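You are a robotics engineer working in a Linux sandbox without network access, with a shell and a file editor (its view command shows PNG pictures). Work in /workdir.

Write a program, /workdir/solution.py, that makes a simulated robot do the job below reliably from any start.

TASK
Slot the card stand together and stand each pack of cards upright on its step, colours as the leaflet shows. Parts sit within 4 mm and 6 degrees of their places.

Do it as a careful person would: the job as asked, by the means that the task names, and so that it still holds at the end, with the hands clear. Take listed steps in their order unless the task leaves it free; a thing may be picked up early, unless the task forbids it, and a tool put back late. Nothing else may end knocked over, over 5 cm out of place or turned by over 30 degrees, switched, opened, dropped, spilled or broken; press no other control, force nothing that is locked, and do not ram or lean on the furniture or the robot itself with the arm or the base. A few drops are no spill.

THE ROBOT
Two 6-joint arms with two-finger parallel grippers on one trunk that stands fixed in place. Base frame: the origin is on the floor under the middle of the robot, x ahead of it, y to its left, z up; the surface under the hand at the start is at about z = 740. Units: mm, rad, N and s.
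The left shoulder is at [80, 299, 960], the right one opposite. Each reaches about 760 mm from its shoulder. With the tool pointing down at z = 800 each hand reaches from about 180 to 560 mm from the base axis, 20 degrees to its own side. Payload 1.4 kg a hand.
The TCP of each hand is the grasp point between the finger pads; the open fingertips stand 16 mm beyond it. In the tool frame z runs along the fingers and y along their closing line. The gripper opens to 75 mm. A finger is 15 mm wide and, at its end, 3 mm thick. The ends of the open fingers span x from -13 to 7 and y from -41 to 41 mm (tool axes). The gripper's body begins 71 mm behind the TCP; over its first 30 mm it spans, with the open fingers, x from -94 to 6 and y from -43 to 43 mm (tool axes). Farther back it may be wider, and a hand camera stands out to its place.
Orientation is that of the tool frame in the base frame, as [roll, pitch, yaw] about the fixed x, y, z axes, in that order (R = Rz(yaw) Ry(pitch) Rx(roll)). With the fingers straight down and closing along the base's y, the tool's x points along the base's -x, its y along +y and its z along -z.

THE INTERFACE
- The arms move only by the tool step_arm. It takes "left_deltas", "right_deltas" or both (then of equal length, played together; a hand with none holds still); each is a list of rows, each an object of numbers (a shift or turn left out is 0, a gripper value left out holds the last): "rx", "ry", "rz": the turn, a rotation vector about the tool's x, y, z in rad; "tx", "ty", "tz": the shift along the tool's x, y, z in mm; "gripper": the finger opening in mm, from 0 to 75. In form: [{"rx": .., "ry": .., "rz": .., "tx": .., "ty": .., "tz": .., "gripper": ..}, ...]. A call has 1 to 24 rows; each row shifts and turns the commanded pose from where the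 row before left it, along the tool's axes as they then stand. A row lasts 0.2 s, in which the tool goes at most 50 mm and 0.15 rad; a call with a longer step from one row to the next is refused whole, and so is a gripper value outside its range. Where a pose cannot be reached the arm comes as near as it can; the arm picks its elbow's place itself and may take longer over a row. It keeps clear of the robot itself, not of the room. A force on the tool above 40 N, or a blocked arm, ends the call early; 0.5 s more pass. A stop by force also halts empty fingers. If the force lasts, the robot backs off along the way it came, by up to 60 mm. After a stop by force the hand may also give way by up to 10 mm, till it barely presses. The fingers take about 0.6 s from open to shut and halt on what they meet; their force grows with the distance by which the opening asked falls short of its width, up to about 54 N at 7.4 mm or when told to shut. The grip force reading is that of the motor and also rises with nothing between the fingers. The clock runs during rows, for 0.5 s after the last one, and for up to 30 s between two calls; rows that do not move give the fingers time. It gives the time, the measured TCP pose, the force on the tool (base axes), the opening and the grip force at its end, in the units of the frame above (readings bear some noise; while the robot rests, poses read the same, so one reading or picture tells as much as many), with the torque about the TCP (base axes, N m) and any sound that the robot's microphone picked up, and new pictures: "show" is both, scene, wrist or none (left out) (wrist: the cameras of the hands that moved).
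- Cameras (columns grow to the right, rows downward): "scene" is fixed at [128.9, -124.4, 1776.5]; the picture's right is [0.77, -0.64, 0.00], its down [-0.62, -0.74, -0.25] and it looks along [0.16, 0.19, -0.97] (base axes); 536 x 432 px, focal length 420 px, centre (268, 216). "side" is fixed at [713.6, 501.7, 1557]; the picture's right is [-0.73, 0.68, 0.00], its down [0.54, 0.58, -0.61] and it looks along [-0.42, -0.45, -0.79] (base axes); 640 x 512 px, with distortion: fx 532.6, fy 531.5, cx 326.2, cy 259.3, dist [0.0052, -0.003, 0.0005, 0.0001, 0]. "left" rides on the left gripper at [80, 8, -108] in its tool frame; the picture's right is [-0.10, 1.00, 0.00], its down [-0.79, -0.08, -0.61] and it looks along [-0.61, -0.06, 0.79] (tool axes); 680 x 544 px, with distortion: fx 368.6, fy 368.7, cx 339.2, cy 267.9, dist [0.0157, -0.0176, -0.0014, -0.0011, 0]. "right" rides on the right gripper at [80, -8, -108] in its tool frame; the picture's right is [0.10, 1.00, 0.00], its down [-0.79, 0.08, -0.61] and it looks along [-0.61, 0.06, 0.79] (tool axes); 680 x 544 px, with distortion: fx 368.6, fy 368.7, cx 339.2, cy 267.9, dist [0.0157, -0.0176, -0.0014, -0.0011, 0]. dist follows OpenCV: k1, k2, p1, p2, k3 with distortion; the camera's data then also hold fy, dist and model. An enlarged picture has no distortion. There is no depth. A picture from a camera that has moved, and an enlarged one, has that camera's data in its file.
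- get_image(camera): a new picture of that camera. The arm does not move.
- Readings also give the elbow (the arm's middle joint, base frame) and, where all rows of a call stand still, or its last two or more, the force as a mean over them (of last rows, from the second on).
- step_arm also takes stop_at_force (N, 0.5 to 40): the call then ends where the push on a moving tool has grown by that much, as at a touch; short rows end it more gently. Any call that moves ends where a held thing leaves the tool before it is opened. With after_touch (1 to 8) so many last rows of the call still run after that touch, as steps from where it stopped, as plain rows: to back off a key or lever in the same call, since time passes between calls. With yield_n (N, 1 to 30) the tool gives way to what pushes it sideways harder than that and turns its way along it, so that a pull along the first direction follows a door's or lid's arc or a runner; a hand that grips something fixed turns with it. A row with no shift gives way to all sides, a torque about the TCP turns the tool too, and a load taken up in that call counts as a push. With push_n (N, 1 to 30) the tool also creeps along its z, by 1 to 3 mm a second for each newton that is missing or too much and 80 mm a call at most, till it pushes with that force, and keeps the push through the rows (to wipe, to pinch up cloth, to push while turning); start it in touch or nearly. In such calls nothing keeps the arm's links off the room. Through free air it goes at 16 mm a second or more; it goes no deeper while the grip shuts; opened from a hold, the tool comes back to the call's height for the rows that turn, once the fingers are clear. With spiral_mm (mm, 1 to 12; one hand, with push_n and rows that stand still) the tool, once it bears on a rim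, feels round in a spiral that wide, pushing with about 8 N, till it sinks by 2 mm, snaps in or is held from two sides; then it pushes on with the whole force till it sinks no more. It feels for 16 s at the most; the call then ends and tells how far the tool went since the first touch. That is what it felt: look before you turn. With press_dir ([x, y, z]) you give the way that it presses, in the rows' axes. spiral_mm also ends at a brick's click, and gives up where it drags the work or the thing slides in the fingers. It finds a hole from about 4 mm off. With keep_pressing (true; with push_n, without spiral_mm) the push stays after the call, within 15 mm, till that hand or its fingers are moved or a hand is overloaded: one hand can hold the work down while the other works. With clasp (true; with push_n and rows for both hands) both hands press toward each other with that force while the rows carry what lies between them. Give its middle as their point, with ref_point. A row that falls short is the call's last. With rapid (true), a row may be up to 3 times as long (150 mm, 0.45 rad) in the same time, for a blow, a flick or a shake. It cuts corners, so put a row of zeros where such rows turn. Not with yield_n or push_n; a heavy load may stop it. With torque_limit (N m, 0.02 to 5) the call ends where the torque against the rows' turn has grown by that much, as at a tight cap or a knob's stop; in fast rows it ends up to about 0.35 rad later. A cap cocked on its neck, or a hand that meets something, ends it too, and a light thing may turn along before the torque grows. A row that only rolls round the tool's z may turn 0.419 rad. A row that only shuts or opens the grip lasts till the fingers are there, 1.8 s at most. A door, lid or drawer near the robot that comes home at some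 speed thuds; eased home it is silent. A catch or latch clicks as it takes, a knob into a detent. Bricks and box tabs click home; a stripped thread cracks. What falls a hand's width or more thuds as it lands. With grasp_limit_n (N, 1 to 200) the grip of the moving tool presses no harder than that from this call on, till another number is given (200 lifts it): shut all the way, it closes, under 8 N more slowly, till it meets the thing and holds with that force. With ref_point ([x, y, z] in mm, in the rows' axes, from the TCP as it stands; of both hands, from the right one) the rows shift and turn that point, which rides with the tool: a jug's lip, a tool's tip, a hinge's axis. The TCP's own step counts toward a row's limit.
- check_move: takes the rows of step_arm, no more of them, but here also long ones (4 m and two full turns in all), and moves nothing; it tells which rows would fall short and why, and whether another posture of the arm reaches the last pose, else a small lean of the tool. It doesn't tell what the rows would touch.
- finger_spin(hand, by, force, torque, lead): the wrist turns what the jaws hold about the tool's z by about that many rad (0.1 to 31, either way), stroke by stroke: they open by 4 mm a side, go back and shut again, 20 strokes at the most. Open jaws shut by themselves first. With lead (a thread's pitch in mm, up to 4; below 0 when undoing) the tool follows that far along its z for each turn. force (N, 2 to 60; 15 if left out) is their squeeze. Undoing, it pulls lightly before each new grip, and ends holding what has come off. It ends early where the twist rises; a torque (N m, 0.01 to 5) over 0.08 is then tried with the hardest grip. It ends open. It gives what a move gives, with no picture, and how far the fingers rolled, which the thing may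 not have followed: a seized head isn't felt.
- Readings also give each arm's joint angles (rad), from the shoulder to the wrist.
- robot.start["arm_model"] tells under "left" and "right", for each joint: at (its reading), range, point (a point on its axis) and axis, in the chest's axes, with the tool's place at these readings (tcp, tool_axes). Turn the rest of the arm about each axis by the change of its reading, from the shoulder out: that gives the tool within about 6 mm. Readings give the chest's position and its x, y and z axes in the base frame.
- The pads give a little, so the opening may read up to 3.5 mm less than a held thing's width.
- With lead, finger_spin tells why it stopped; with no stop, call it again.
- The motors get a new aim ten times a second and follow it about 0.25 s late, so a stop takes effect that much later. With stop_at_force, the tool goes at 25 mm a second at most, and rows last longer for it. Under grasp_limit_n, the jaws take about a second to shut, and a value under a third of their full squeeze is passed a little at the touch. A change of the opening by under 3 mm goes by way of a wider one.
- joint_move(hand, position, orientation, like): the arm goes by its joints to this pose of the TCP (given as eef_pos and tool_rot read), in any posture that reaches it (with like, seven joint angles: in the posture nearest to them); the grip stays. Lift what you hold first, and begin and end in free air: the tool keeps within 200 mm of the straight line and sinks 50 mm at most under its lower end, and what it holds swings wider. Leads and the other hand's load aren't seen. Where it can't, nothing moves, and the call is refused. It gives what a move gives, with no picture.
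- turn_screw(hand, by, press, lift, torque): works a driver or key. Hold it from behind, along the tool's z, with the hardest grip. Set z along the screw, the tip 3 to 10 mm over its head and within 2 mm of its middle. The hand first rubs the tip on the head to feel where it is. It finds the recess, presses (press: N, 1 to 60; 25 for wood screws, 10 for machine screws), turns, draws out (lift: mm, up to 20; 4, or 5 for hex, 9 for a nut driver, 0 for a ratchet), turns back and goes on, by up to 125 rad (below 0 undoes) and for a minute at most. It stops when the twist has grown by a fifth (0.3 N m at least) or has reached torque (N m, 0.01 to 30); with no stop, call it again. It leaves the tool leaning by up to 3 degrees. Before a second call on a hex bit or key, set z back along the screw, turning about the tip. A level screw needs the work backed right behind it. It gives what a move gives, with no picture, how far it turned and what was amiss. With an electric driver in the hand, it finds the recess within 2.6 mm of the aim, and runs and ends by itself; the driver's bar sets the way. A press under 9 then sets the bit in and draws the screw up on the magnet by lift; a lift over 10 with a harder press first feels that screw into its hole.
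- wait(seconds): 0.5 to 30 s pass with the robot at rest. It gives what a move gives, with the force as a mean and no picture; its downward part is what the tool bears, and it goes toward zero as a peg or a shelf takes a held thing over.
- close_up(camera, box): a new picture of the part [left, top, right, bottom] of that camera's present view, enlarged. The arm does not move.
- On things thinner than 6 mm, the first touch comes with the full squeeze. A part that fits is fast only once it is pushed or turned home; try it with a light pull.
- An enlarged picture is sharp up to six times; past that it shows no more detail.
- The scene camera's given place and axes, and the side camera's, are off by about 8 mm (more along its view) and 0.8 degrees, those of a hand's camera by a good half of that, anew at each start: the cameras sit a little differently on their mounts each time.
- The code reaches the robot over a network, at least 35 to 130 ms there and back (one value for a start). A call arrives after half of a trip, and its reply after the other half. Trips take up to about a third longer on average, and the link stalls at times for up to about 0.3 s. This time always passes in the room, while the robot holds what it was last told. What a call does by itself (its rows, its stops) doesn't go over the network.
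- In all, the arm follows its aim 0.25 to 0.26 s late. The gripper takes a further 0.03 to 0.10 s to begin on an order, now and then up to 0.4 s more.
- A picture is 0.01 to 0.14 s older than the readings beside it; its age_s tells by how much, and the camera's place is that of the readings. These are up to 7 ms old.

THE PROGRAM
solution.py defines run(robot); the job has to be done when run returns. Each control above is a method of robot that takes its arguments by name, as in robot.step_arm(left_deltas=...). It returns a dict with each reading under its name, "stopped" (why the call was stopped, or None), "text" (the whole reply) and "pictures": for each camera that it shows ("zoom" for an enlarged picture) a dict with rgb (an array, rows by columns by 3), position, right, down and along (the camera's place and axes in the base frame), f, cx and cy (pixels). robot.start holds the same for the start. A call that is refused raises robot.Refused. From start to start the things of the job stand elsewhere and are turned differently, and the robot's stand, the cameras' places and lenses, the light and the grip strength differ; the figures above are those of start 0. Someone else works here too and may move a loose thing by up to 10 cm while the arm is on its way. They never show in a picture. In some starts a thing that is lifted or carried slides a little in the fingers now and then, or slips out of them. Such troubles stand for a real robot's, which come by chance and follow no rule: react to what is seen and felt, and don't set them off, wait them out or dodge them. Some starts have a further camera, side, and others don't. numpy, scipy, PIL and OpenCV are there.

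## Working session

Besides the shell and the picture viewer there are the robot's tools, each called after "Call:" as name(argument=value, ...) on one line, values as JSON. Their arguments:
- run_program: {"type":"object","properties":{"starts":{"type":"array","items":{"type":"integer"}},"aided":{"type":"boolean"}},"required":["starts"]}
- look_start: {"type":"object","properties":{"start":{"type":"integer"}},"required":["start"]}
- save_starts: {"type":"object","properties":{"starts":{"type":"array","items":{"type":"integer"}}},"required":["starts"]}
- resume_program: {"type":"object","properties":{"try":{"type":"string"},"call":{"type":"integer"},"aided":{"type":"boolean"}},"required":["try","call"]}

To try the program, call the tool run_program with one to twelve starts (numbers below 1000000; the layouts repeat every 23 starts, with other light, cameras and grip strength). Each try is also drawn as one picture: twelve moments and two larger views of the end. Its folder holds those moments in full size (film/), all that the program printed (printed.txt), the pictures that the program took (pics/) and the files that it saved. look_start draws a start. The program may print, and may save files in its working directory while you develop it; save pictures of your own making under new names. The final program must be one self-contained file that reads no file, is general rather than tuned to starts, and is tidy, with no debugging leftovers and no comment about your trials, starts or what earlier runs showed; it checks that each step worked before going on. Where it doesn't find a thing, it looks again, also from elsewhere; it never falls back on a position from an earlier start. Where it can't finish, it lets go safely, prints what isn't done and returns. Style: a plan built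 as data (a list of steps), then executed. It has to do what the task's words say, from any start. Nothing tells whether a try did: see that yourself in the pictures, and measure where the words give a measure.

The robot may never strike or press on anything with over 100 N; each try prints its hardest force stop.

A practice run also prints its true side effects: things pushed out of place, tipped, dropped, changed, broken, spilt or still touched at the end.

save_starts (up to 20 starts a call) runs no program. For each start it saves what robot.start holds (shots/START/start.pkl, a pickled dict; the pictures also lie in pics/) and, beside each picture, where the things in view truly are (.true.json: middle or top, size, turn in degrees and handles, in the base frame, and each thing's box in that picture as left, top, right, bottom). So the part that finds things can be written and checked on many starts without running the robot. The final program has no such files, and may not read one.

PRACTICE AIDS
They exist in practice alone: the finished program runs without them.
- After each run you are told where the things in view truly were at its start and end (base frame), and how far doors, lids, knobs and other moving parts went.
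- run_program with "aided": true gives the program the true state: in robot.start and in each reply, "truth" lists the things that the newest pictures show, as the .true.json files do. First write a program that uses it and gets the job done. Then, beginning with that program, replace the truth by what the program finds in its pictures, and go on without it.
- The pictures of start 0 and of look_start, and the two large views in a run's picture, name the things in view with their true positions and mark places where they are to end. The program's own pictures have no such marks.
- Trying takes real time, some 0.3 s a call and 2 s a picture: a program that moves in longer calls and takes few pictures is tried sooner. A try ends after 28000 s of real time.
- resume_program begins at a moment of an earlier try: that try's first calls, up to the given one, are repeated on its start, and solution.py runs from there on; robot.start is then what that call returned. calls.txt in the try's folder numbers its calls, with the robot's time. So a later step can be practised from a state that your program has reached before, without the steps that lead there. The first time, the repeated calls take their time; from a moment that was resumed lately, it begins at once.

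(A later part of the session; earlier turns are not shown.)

View /workdir/v/a.png

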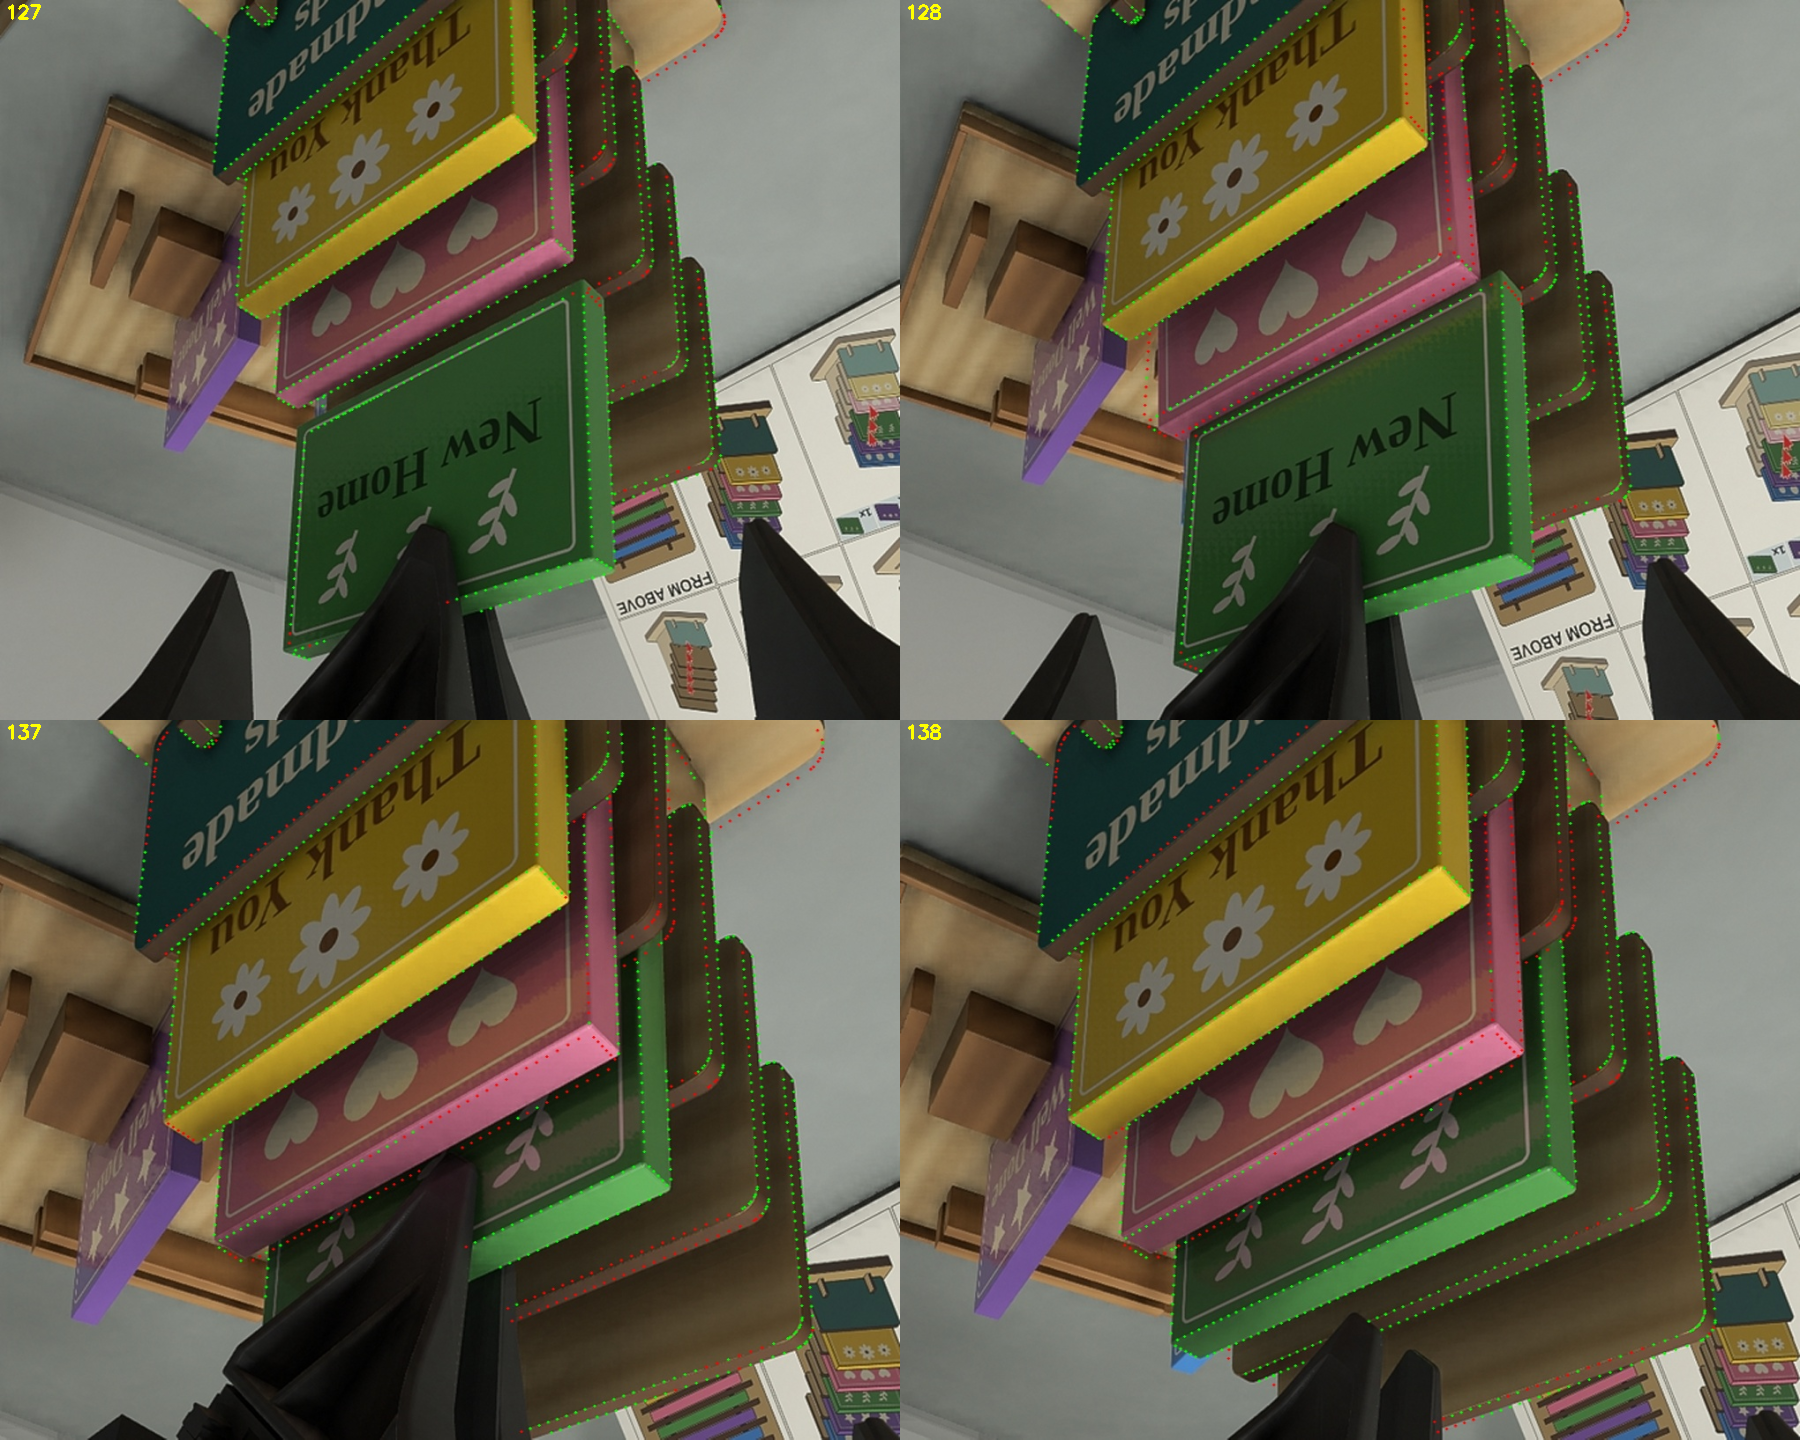

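```bash
cd /workdir && wc -l src/*.py && cat src/a_geom.py src/b_kit.py src/c_vision.py
```

```text
  203 src/a_geom.py
   87 src/b_kit.py
  282 src/c_vision.py
   90 src/d_body.py
  284 src/e_arm.py
  153 src/f_bench.py
   99 src/g_base.py
  237 src/h_parts.py
   86 src/i_plan.py
 1521 total
from collections import namedtuple
from functools import lru_cache, partial
from itertools import product

import cv2
import numpy as np
from scipy.optimize import linear_sum_assignment
from scipy.sparse.csgraph import dijkstra
from scipy.spatial.transform import Rotation

DEG = np.pi / 180
RANDOM = np.random.default_rng(0)


# ---------------------------------------------------------------- poses

def turn(vector):
    return cv2.Rodrigues(np.asarray(vector, float))[0]


def turn_vector(matrix):
    return Rotation.from_matrix(matrix[:3, :3]).as_rotvec()


def pose(rotation=None, place=(0, 0, 0)):
    result = np.eye(4)
    result[:3, 3] = place
    if rotation is not None:
        result[:3, :3] = rotation[:3, :3]
    return result


def shift(x=0.0, y=0.0, z=0.0):
    return pose(None, (x, y, z))


def rot_x(angle):
    return pose(turn((angle, 0, 0)))


def rot_y(angle):
    return pose(turn((0, angle, 0)))


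def rot_z(angle):
    return pose(turn((0, 0, angle)))


def inverse(frame):
    return pose(frame[:3, :3].T, -frame[:3, :3].T @ frame[:3, 3])


def carry(frame, points):
    return np.asarray(points, float) @ frame[:3, :3].T + frame[:3, 3]


def spread(frames, points):
    """The points carried by each of an array of frames."""
    return points @ np.swapaxes(frames[..., :3, :3], -1, -2) + frames[..., None, :3, 3]


def yaw_of(frame):
    return np.arctan2(frame[1, 0], frame[0, 0])


def wrap(angle):
    return (angle + np.pi) % (2 * np.pi) - np.pi


def unit(vectors):
    return vectors / np.maximum(np.linalg.norm(vectors, axis=-1, keepdims=True), 1e-9)


def twist(frame):
    """Shift and turn of a pose as six numbers."""
    return np.r_[frame[:3, 3], turn_vector(frame)]


def untwist(six):
    return pose(turn(six[3:]), six[:3])


# ---------------------------------------------------------------- solids

class Prism:
    """An outline, with holes, drawn out along one axis. The outline uses the other two axes in their order."""

    def __init__(self, axis, low, high, outline, *holes):
        self.axis, self.flat = axis, [k for k in range(3) if k != axis]
        self.loops = [np.array(loop, float) for loop in (outline, *holes)]
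        self.low = self.lift(self.loops[0].min(0)[None], low)[0]
        self.high = self.lift(self.loops[0].max(0)[None], high)[0]
        self.cell = max(0.2, np.ptp(self.loops[0], axis=0).max() / 700)
        cells = [np.round((loop - self.low[self.flat]) / self.cell * 16).astype(np.int32) for loop in self.loops]
        mask = np.zeros(cells[0].max(0)[::-1] // 16 + 2, np.uint8)
        cv2.fillPoly(mask, cells, 1, shift=4)
        self.solid = cv2.erode(mask, np.ones((3, 3), np.uint8)).astype(bool)
        self.gaps = (cv2.distanceTransform(1 - mask, cv2.DIST_L2, 3) * self.cell).astype(np.float16)

    def lift(self, points, level):
        result = np.full((len(points), 3), float(level))
        result[:, self.flat] = points
        return result

    def cells(self, points):
        cell = np.round((points - self.low)[..., self.flat] / self.cell).astype(int)
        return cell[..., 1], cell[..., 0]

    def edges(self):
        """Start, end and the two face normals of every sharp edge."""
        found = []
        ends = (self.low[self.axis], self.high[self.axis])
        for index, loop in enumerate(self.loops):
            after = np.roll(loop, -1, 0)
            sense = np.sign(np.sum(loop[:, 0] * after[:, 1] - loop[:, 1] * after[:, 0])) * (-1 if index else 1)
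            side = self.lift(unit(after - loop)[:, ::-1] * (sense, -sense), 0)
            for level, way in zip(ends, (-1, 1)):
                found.append(np.stack([self.lift(loop, level), self.lift(after, level),
                                       self.lift(loop * 0, way), side], 1))
            before = np.roll(side, 1, 0)
            sharp = np.sum(side * before, 1) < 0.75
            found.append(np.stack([self.lift(loop, ends[0]), self.lift(loop, ends[1]), before, side], 1)[sharp])
        return np.concatenate(found)

    def hides(self, eye, points):
        """Which of the points' lines of sight pass through the prism."""
        ray = eye - points
        ray[np.abs(ray) < 1e-9] = 1e-9
        first, second = (self.low + 0.05 - points) / ray, (self.high - 0.05 - points) / ray
        enter = np.maximum(np.minimum(first, second).max(1), 0)
        leave = np.minimum(np.maximum(first, second).min(1), 1)
        hidden = leave > enter
        if hidden.any():
            share = enter[hidden, None] + (leave - enter)[hidden, None] * np.linspace(0, 1, 9)
            spots = points[hidden, None] + share[..., None] * ray[hidden, None]
            hidden[hidden] = self.solid[self.cells(spots)].any(1)
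        return hidden

    def distance(self, points):
        nearest = np.clip(points, self.low, self.high)
        return np.hypot(np.linalg.norm(points - nearest, axis=-1), self.gaps[self.cells(nearest)])


def rectangle(u0, u1, v0, v1):
    return [(u0, v0), (u1, v0), (u1, v1), (u0, v1)]


def box(x0, x1, y0, y1, z0, z1):
    return Prism(2, z0, z1, rectangle(x0, x1, y0, y1))


def corner(u, v, radius, quarter):
    """A rounded corner about (u, v); quarter 0 faces +u +v and the others follow anticlockwise."""
    angles = (quarter + np.linspace(0, 1, 5)) * np.pi / 2
    return list(zip(u + radius * np.cos(angles), v + radius * np.sin(angles)))


class Shape:
    """A rigid thing made of prisms. Its edges are sought in pictures; its studs stand for it in tests for room."""

    def __init__(self, *prisms, edges=None):
        self.prisms = prisms
        outline = np.concatenate([prism.edges() for prism in prisms])
        self.edges = outline if edges is None else edges
        self.low = np.min([prism.low for prism in prisms], 0)
        self.high = np.max([prism.high for prism in prisms], 0)
        studs = np.concatenate([np.linspace(a, b, int(np.linalg.norm(b - a) / 18) + 2) for a, b in outline[:, :2]])
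        self.studs = studs[np.unique(np.floor(studs / 8), axis=0, return_index=True)[1]]


class Body:
    """A shape at a pose."""

    def __init__(self, name, shape, frame=None):
        self.name, self.shape = name, shape
        self.pose = np.eye(4) if frame is None else frame

    def middle(self):
        return self.pose @ shift(*(self.shape.low + self.shape.high) / 2)

    def studs(self):
        return carry(self.pose, self.shape.studs)

    def hides(self, eye, points):
        back = inverse(self.pose)
        eye, points = carry(back, eye), carry(back, points)
        return np.any([prism.hides(eye, points) for prism in self.shape.prisms], 0)


def room(points, bodies, most=60.0):
    """The least distance from each set of points to the bodies, up to a limit."""
    flat = points.reshape(-1, 3)
    least = np.full(len(flat), most)
    squares = np.einsum("ij,ij->i", flat, flat)
    for body in bodies:
        middle, radius = body.middle()[:3, 3], np.linalg.norm(body.shape.high - body.shape.low) / 2 + most
        near = np.flatnonzero(squares - 2 * flat @ middle < radius ** 2 - middle @ middle)
        local = carry(inverse(body.pose), flat[near])
        keep = np.all((local > body.shape.low - most) & (local < body.shape.high + most), 1)
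        near, local = near[keep], local[keep]
        for prism in body.shape.prisms if len(near) else ():
            least[near] = np.minimum(least[near], prism.distance(local))
    return least.reshape(points.shape[:-1]).min(-1)


# ---------------------------------------------------------------- the kit
# In every part's frame x runs from the stand's front to its back, y to the left and z up.

TABLE = 740.0
BASE_TOP = 18.5
STEP_RUN, STEP_RISE = 21.0, 26.0
FIRST_NOTCH = (-52.5, 15.0)
NOTCH_HALF, NOTCH_DEPTH, CHAMFER = 3.3, 14.0, 1.5
CHEEK_APART = 45.0
TABS, TAB_DEPTH = ((-56.0, -36.0), (18.0, 56.0)), 12.0


def notch(step):
    """The middle of the floor of a cheek's notch."""
    return np.array([FIRST_NOTCH[0] + step * STEP_RUN, 0.0, FIRST_NOTCH[1] + step * STEP_RISE])


def cheek_shape():
    outline = [(-66, 0), (-66, FIRST_NOTCH[1] + NOTCH_DEPTH)]
    for x, _, z in map(notch, range(6)):
        front, back, low, high = x - NOTCH_HALF, x + NOTCH_HALF, z + NOTCH_DEPTH, min(z + NOTCH_DEPTH + STEP_RISE, 169)
        outline += [(front - CHAMFER, low), (front, low - CHAMFER), (front, z), (back, z),
                    (back, high - CHAMFER), (back + CHAMFER, high)]
    outline += [(66, 169), (66, 0)]
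    for front, back in TABS[::-1]:
        outline += [(back, 0), (back, CHAMFER - TAB_DEPTH), (back - CHAMFER, -TAB_DEPTH),
                    (front + CHAMFER, -TAB_DEPTH), (front, CHAMFER - TAB_DEPTH), (front, 0)]
    return Shape(Prism(1, -3, 3, outline))


def slat_shape():
    outline = corner(70, 79, 5, 0) + corner(-70, 79, 5, 1) + corner(-70, 5, 5, 2)
    for y in (-CHEEK_APART, CHEEK_APART):
        right, left = y - NOTCH_HALF, y + NOTCH_HALF
        outline += [(right - CHAMFER, 0), (right, CHAMFER), (right, NOTCH_DEPTH), (left, NOTCH_DEPTH),
                    (left, CHAMFER), (left + CHAMFER, 0)]
    return Shape(Prism(0, -3, 3, outline + corner(70, 5, 5, 3)))


def base_shape():
    outline = corner(72, 77, 8, 0) + corner(-72, 77, 8, 1) + corner(-72, -77, 8, 2) + corner(72, -77, 8, 3)
    slots = [rectangle(front - 0.3, back + 0.3, y - NOTCH_HALF, y + NOTCH_HALF)
             for y in (-CHEEK_APART, CHEEK_APART) for front, back in TABS]
    return Shape(Prism(2, -BASE_TOP, 0, outline, *slots))


def leaflet_shape():
    """A sheet ruled into eight panels; it stands on its lower edge, with its face toward -x."""
    sheet = box(0, 1, -209, 209, 0, 297)
    rules = [((0, y, 4), (0, y, 266)) for y in range(-200, 201, 100)] + [((0, -200, z), (0, 200, z)) for z in (135, 266)]
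    for frame in (rectangle(-209, 209, 0, 297), rectangle(-195, -105, 17, 102)):
        rules += [((0, *frame[k - 1]), (0, *frame[k])) for k in range(4)]
    return Shape(sheet, edges=np.array([(*ends, (-1, 0, 0), (-1, 0, 0)) for ends in rules], float))


CHEEK, SLAT, BASE, LEAFLET = cheek_shape(), slat_shape(), base_shape(), leaflet_shape()
PACK = Shape(box(-6, 6, -63.3, 63.3, 0.3, 90))
WEIGHTS = {BASE: 3.0, CHEEK: 0.5, SLAT: 0.45, PACK: 0.8}
LEAFLET_LEAN = 28.5 * DEG
LEAFLET_STRIPES = [[(0, y, 37 + 11.3 * step) for y in range(-175, -124, 5)] for step in range(5)]


def filled_tray(name, shape, count, pitch, row, block_top, cheek_row):
    """A tray, its cheek and its row of parts from the front to the back, as they come."""
    floor, places = 8, (np.arange(count) - (count - 1) / 2) * pitch
    rim = Prism(2, 0, 13.5, rectangle(-130, 130, -115, 115), rectangle(-127.2, 127.2, -112.2, 112.2))
    faces = (places[:, None] + np.array([-1, 1]) * (shape.high[0] + 1)).ravel()
    blocks = [box(*span, row - 30, row + 30, floor, block_top)
              for span in np.r_[faces[0] - 8, faces, faces[-1] + 8].reshape(-1, 2)]
    bars = [box(-60, 60, cheek_row + y, cheek_row + y + 8, floor, 31) for y in (-12, 4)]
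    tray = Shape(rim, *blocks, *bars, box(-128, 128, -113, 113, 0, floor - 0.1), edges=Shape(rim, *blocks, *bars).edges)
    return [Body(name + " tray", tray), Body("cheek", CHEEK, shift(0, cheek_row, floor + TAB_DEPTH)),
            *[Body(name, shape, shift(x, row, floor)) for x in places]]


def kit():
    """The loose things on the table, each as a list: first what stands on the table, then what that carries."""
    groups = {"slat tray": filled_tray("slat", SLAT, 6, 40, -30.2, 24, 88),
              "pack tray": filled_tray("pack", PACK, 5, 49, 36.2, 27.5, -80),
              "stand": [Body("base", BASE, shift(z=BASE_TOP))],
              "leaflet": [Body("leaflet", LEAFLET, rot_y(LEAFLET_LEAN))]}
    for group in groups.values():
        for body in group:
            body.pose = shift(z=TABLE) @ body.pose
    return groups


# ---------------------------------------------------------------- fitting shapes to pictures

SURE_MATCH, FAIR_MATCH = 0.72, 0.5


class View:
    """An undistorted picture with the pose of its camera. Riders are bodies in the camera's frame that block it."""
    BINS = 8

    def __init__(self, picture):
        self.rgb = np.ascontiguousarray(picture["rgb"], np.uint8)
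        self.focal = np.array([picture["f"], picture.get("fy", picture["f"])], float)
        self.centre = np.array([picture["cx"], picture["cy"]], float) - 0.5
        if picture.get("dist") is not None:
            lens = np.array([[self.focal[0], 0, self.centre[0]], [0, self.focal[1], self.centre[1]], [0, 0, 1]])
            self.rgb = cv2.undistort(self.rgb, lens, np.array(picture["dist"], float))
        axes = np.column_stack([picture["right"], picture["down"], picture["along"]])
        self.given = pose(Rotation.from_matrix(axes).as_matrix(), picture["position"])
        self.pose = self.given.copy()
        self.size = np.array(self.rgb.shape[1::-1])
        self.tone = 70 * np.log(cv2.GaussianBlur(self.rgb.astype(np.float32), (0, 0), 0.6) + 25)
        self.riders = []
        self._maps = {}

    def project(self, points):
        local = carry(inverse(self.pose), points)
        return self.centre + self.focal * local[..., :2] / np.maximum(local[..., 2:], 1.0)

    def inside(self, pixels, border=4):
        return np.all((pixels > border) & (pixels < self.size - 1 - border), -1)

    def shows(self, points, bodies):
        """The indices of those points that lie in the picture and that none of the bodies hides."""
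        local = carry(inverse(self.pose), points)
        keep = np.flatnonzero(self.inside(self.project(points)) & (local[:, 2] > 20))
        for body in self.riders:
            keep = keep[~body.hides(np.zeros(3), local[keep])]
        for body in bodies:
            keep = keep[~body.hides(self.pose[:3, 3], points[keep])]
        return keep

    def slopes(self, points):
        """How the points' pixels move as the points move."""
        local = carry(inverse(self.pose), points)
        slope = np.zeros((len(points), 2, 3))
        slope[:, 0, 0], slope[:, 1, 1] = self.focal[0], self.focal[1]
        slope[:, :, 2] = -self.focal * local[:, :2] / local[:, 2:]
        return slope / local[:, 2, None, None] @ self.pose[:3, :3].T

    def read(self, image, pixels):
        flat = pixels.reshape(len(pixels), -1, 2).astype(np.float32)
        values = cv2.remap(image, flat[..., 0], flat[..., 1], cv2.INTER_LINEAR, borderMode=cv2.BORDER_REPLICATE)
        return values.reshape(*pixels.shape[:-1], 3).astype(np.float32)

    def edge_maps(self, blur):
        """For each edge direction, how near each pixel is to a clear edge that runs that way."""
        if 0 not in self._maps:
            smooth = cv2.GaussianBlur(self.tone, (0, 0), 0.8)
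            across, down = cv2.Sobel(smooth, cv2.CV_32F, 1, 0) / 8, cv2.Sobel(smooth, cv2.CV_32F, 0, 1) / 8
            uu, vv, uv = (across * across).sum(2), (down * down).sum(2), (across * down).sum(2)
            power = uu + vv + 1e-6
            angles = np.arange(self.BINS) * 2 * np.pi / self.BINS
            self._maps[0] = [(power / (power + 10) * np.clip(((uu - vv) * np.cos(a) + 2 * uv * np.sin(a)) / power, 0, 1)
                              ** 3).astype(np.float32) for a in angles]
        if blur not in self._maps:
            disc = cv2.getStructuringElement(cv2.MORPH_ELLIPSE, (2 * blur - 1,) * 2)
            spread = [cv2.GaussianBlur(cv2.dilate(m, disc), (0, 0), 0.6 * blur) for m in self._maps[0]]
            self._maps[blur] = np.stack([m - 0.6 * cv2.blur(m, (8 * blur + 9,) * 2) for m in spread])
        return self._maps[blur]


class Samples:
    """Points on those edges of some bodies that a view shows."""

    def __init__(self, view, bodies, others=(), spacing=5.0):
        eye = view.pose[:3, 3]
        points, ways, owners, sources = [], [], [], []
        for index, body in enumerate(bodies):
            edges = body.shape.edges
            sight = unit(carry(inverse(body.pose), eye) - (edges[:, 0] + edges[:, 1]) / 2)
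            facing = np.einsum("ekj,ej->ek", edges[:, 2:], sight).max(1) > 0.02
            start, end = carry(body.pose, edges[:, 0]), carry(body.pose, edges[:, 1])
            length = np.minimum(np.linalg.norm(view.project(end) - view.project(start), axis=1), 900)
            count = np.where(facing & (length > 4), np.ceil((length / spacing) ** 0.9), 0).astype(int)
            edge = np.repeat(np.arange(len(edges)), count)
            share = (np.arange(count.sum()) - np.repeat(np.cumsum(count) - count, count) + 1) / (count[edge] + 1)
            points.append(start[edge] + (end - start)[edge] * share[:, None])
            ways.append(unit(end - start)[edge])
            owners.append(np.full(len(edge), index))
            sources.append(np.c_[edge, share])
        points = np.concatenate(points)
        keep = view.shows(points, (*bodies, *others))
        self.view, self.bodies = view, bodies
        self.owner, self.source = np.concatenate(owners)[keep], np.concatenate(sources)[keep]
        points, ways = points[keep], np.concatenate(ways)[keep]
        self.pixel = view.project(points)
        self.along = unit(view.project(points + 0.1 * ways) - self.pixel)
        self.normal = self.along[:, ::-1] * (1, -1)
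        self.bins = np.round(np.arctan2(*self.normal.T[::-1]) / np.pi * View.BINS).astype(int) % View.BINS
        back = np.array([inverse(body.pose) for body in bodies])[self.owner]
        self.local = np.einsum("nij,nj->ni", back[:, :3, :3], points) + back[:, :3, 3]
        self.offset = self.strength = np.zeros((0, 4))

    def points(self):
        frames = np.array([body.pose for body in self.bodies])[self.owner]
        return np.einsum("nij,nj->ni", frames[:, :3, :3], self.local) + frames[:, :3, 3]

    def slopes(self, plays):
        """How the samples' pixels move with the six numbers of each play."""
        points = self.points()
        slope = self.view.slopes(points)
        blocks = []
        for play in plays:
            sign = np.array([body in play.members for body in self.bodies], float) - (self.view in play.members)
            axes = play.frame[:3, :3]
            swing = np.cross(axes.T[None], (points - play.frame[:3, 3])[:, None]).transpose(0, 2, 1)
            blocks.append(np.concatenate([slope @ axes, slope @ swing], 2) * sign[self.owner, None, None] * play.sigma)
        return np.concatenate(blocks, 2)

    def seek(self, reach):
        """Find the clearest steps in colour across each sample, up to reach pixels from it."""
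        if not len(self.pixel):
            return
        steps = np.arange(-reach - 2, reach + 3)
        grid = (self.pixel[:, None, None] + steps[None, :, None, None] * self.normal[:, None, None]
                + np.array([-1.5, 0, 1.5])[None, None, :, None] * self.along[:, None, None])
        tone = self.view.read(self.view.tone, grid).mean(2)
        light = np.exp(tone / 70)
        contrast = np.linalg.norm(tone[:, 2:] - tone[:, :-2], axis=2)[:, 1:-1] / 2
        step = np.linalg.norm(light[:, 2:] - light[:, :-2], axis=2)
        before, here, after = step[:, :-2], step[:, 1:-1], step[:, 2:]
        strength = np.where((here > before) & (here >= after), contrast ** 3 / (contrast ** 3 + 25), 0)
        offset = steps[2:-2] + np.clip(0.5 * (before - after) / np.minimum(before - 2 * here + after, -1e-6), -1, 1)
        best = np.argsort(-strength * (1 - 0.4 * np.abs(offset) / reach), 1)[:, :4]
        self.offset, self.strength = np.take_along_axis(offset, best, 1), np.take_along_axis(strength, best, 1)

    def misses(self, width):
        """Each sample's distance in pixels to its likeliest edge, and the trust put in that edge."""
        gap = self.offset - np.sum((self.view.project(self.points()) - self.pixel) * self.normal, 1)[:, None]
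        like = self.strength * np.exp(-0.5 * (gap / width) ** 2)
        total = like.sum(1) + 1e-12
        return (like * gap).sum(1) / total, total / (total + 0.25)


class Play:
    """Bodies or views that may move as one, by about so many mm and degrees along the axes of a frame."""

    def __init__(self, members, frame, mm, degrees):
        self.members, self.frame = list(members), untwist(twist(frame))
        self.sigma = np.r_[np.broadcast_to(mm, 3), np.broadcast_to(degrees, 3) * DEG]
        self.used = np.zeros(6)
        self.doubt = self.sigma.copy()

    def move(self, amount):
        self.used += amount
        change = self.frame @ untwist(amount * self.sigma) @ inverse(self.frame)
        for member in self.members:
            member.pose = change @ member.pose


def sweep(view, bodies, places, yaws, count=4):
    """Try the bodies, as one, at every place and yaw on the table. Gives the likeliest moves, the best first."""
    home = inverse(shift(*bodies[0].pose[:2, 3]) @ rot_z(yaw_of(bodies[0].pose)))
    middle, maps, scores = places.mean(0), view.edge_maps(3), []
    offsets = ((places - middle) @ view.pose[:3, :3]).astype(np.float32)
    for yaw in yaws:
        samples = Samples(view, [Body(b.name, b.shape, shift(*middle) @ rot_z(yaw) @ home @ b.pose) for b in bodies])
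        pick = RANDOM.permutation(len(samples.pixel))[:160]
        x, y, z = carry(inverse(view.pose), samples.points()[pick]).astype(np.float32).T[:, None] + offsets.T[..., None]
        columns, rows = [np.clip(np.float32(c + 0.5) + np.float32(f) * along / z, 0, n - 1).astype(np.int32)
                         for along, c, f, n in zip((x, y), view.centre, view.focal, view.size)]
        scores.append(maps[samples.bins[pick], rows, columns].sum(1) / max(len(pick), 40))
    scores, moves = np.array(scores), []
    for _ in range(count):
        turned, placed = np.unravel_index(scores.argmax(), scores.shape)
        moves.append(shift(*places[placed]) @ rot_z(yaws[turned]) @ home)
        scores[np.ix_(np.abs(yaws - yaws[turned]) < 0.2, np.linalg.norm(places - places[placed], axis=1) < 20)] = -1
    return moves


def search(views, bodies, play, others=(), scale=1.0):
    """Move a play, by up to some multiple of its size, to where the bodies' edges best meet those in the views."""
    sets = []
    for view in views:
        samples = Samples(view, bodies, others, 7.0)
        pick = RANDOM.permutation(len(samples.pixel))[:450]
        if len(pick) > 10:
            sets.append((view, samples.pixel[pick], samples.bins[pick], scale * samples.slopes([play])[pick]))
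    if not sets:
        return
    slopes = np.concatenate([entry[3] for entry in sets]).reshape(-1, 6)
    power, axes = np.linalg.eigh(2 * slopes.T @ slopes / len(slopes))
    pixels_per_sigma = np.sqrt(np.maximum(power, 1e-9))

    def score(amounts, blur):
        total = 0
        for view, pixel, bins, slope in sets:
            at = (pixel.ravel() + 0.5 + amounts @ slope.reshape(-1, 6).T).astype(np.int32)
            total = total + view.edge_maps(blur)[bins, np.clip(at[:, 1::2], 0, view.size[1] - 1),
                                                 np.clip(at[:, ::2], 0, view.size[0] - 1)].sum(1)
        return 2 * total / len(slopes) - 0.003 * np.sum(amounts ** 2, 1)

    def distinct(amounts, scores, apart, count):
        left, chosen = amounts[np.argsort(-scores)[:600]], []
        while len(left) and len(chosen) < count:
            chosen.append(left[0])
            left = left[np.linalg.norm((left - left[0]) @ axes * pixels_per_sigma, axis=1) > apart]
        return np.array(chosen)

    blurs = [b for b in (8, 4) if b < pixels_per_sigma.max() / 3] + [2]
    amounts = np.r_[np.zeros((1, 6)), RANDOM.normal(size=(4000, 6)) * RANDOM.uniform(0.4, 1.3, (4000, 1))]
    best = distinct(amounts, score(amounts, blurs[0]), 1.5 * blurs[0], 16)
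    for blur in blurs:
        for size in (0.8, 0.6, 0.4, 0.3):
            stride = np.minimum(size * blur / pixels_per_sigma, 0.5)
            tries = best[:, None] + RANDOM.normal(size=(len(best), 40, 6)) * stride @ axes.T
            tries[:, 0] = best
            scores = score(tries.reshape(-1, 6), blur).reshape(len(best), -1)
            best, top = tries[np.arange(len(best)), scores.argmax(1)], scores.max(1)
        best = distinct(best, top, 0.7 * blur, 8)
    play.move(scale * best[0])


def fit(views, bodies, plays, others=(), widths=(2.5, 1.2, 0.7)):
    """Draw the bodies' edges onto the edges in the views. Gives each body's samples in all and those that match."""
    count = 6 * len(plays)
    for width in widths:
        sets = [Samples(view, bodies, others) for view in views]
        for samples in sets:
            samples.seek(int(2.5 * width + 2))
        slopes = np.concatenate([np.einsum("ni,nij->nj", s.normal, s.slopes(plays)) for s in sets])
        for narrowing in (1.0, 1.0, 0.85, 0.85, 0.7, 0.7):
            gap, trust = np.concatenate([samples.misses(width * narrowing) for samples in sets], 1)
            weighted = slopes.T * trust / (0.6 + 0.6 * width) ** 2
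            firmness = weighted @ slopes + np.eye(count)
            step = np.linalg.solve(firmness, weighted @ gap - np.concatenate([play.used for play in plays]))
            for play, amount in zip(plays, step.reshape(-1, 6)):
                play.move(1.3 * amount)
    for play, doubt in zip(plays, np.sqrt(np.diag(np.linalg.inv(firmness))).reshape(-1, 6)):
        play.doubt = doubt * play.sigma
    owner = np.concatenate([samples.owner for samples in sets])
    met = np.concatenate([samples.misses(0.8)[1] > 0.5 for samples in sets])
    return {body: np.array([np.sum(owner == k), np.sum(met[owner == k])]) for k, body in enumerate(bodies)}


def match(views, bodies, loose, tight=(), others=(), judged=None):
    """Search over the loose plays, then fit all plays; widen the search while the result is poor.

    Gives the least share of matching edge samples among the judged sets of bodies.
    """
    movers, plays = [*views, *bodies], [*loose, *tight]
    home, results = [mover.pose for mover in movers], []
    for scale in (1.0, 0.6, 1.6, 2.5):
        for mover, frame in zip(movers, home):
            mover.pose = frame
        for play in plays:
            play.used = np.zeros(6)
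        for play in loose:
            sought = [body for body in bodies if body in play.members] or bodies
            for narrowing in (1.0, 0.3):
                search(views, sought, play, [*others, *(b for b in bodies if b not in sought)], scale * narrowing)
        counts = fit(views, bodies, plays, others)
        totals = [sum(counts[body] for body in group) for group in judged or [bodies]]
        shares = [matched / max(samples, 40) for samples, matched in totals]
        results.append((sum(shares), min(shares), [mover.pose for mover in movers]))
        if min(shares) > SURE_MATCH:
            break
    _, share, frames = max(results, key=lambda result: result[0])
    for mover, frame in zip(movers, frames):
        mover.pose = frame
    shot(views, bodies, others, np.array([r[1] for r in results]), np.ravel(totals))  #D
    return share


def colour(views, points, bodies):
    """The middling colour of those points that the views show, as its difference from grey."""
    seen = [view.read(view.tone, view.project(points[shown]))
            for view in views for shown in [view.shows(points, bodies)] if len(shown)]
    tone = np.median(np.concatenate(seen), 0) if seen else np.zeros(3)
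    return tone - tone.mean()
```

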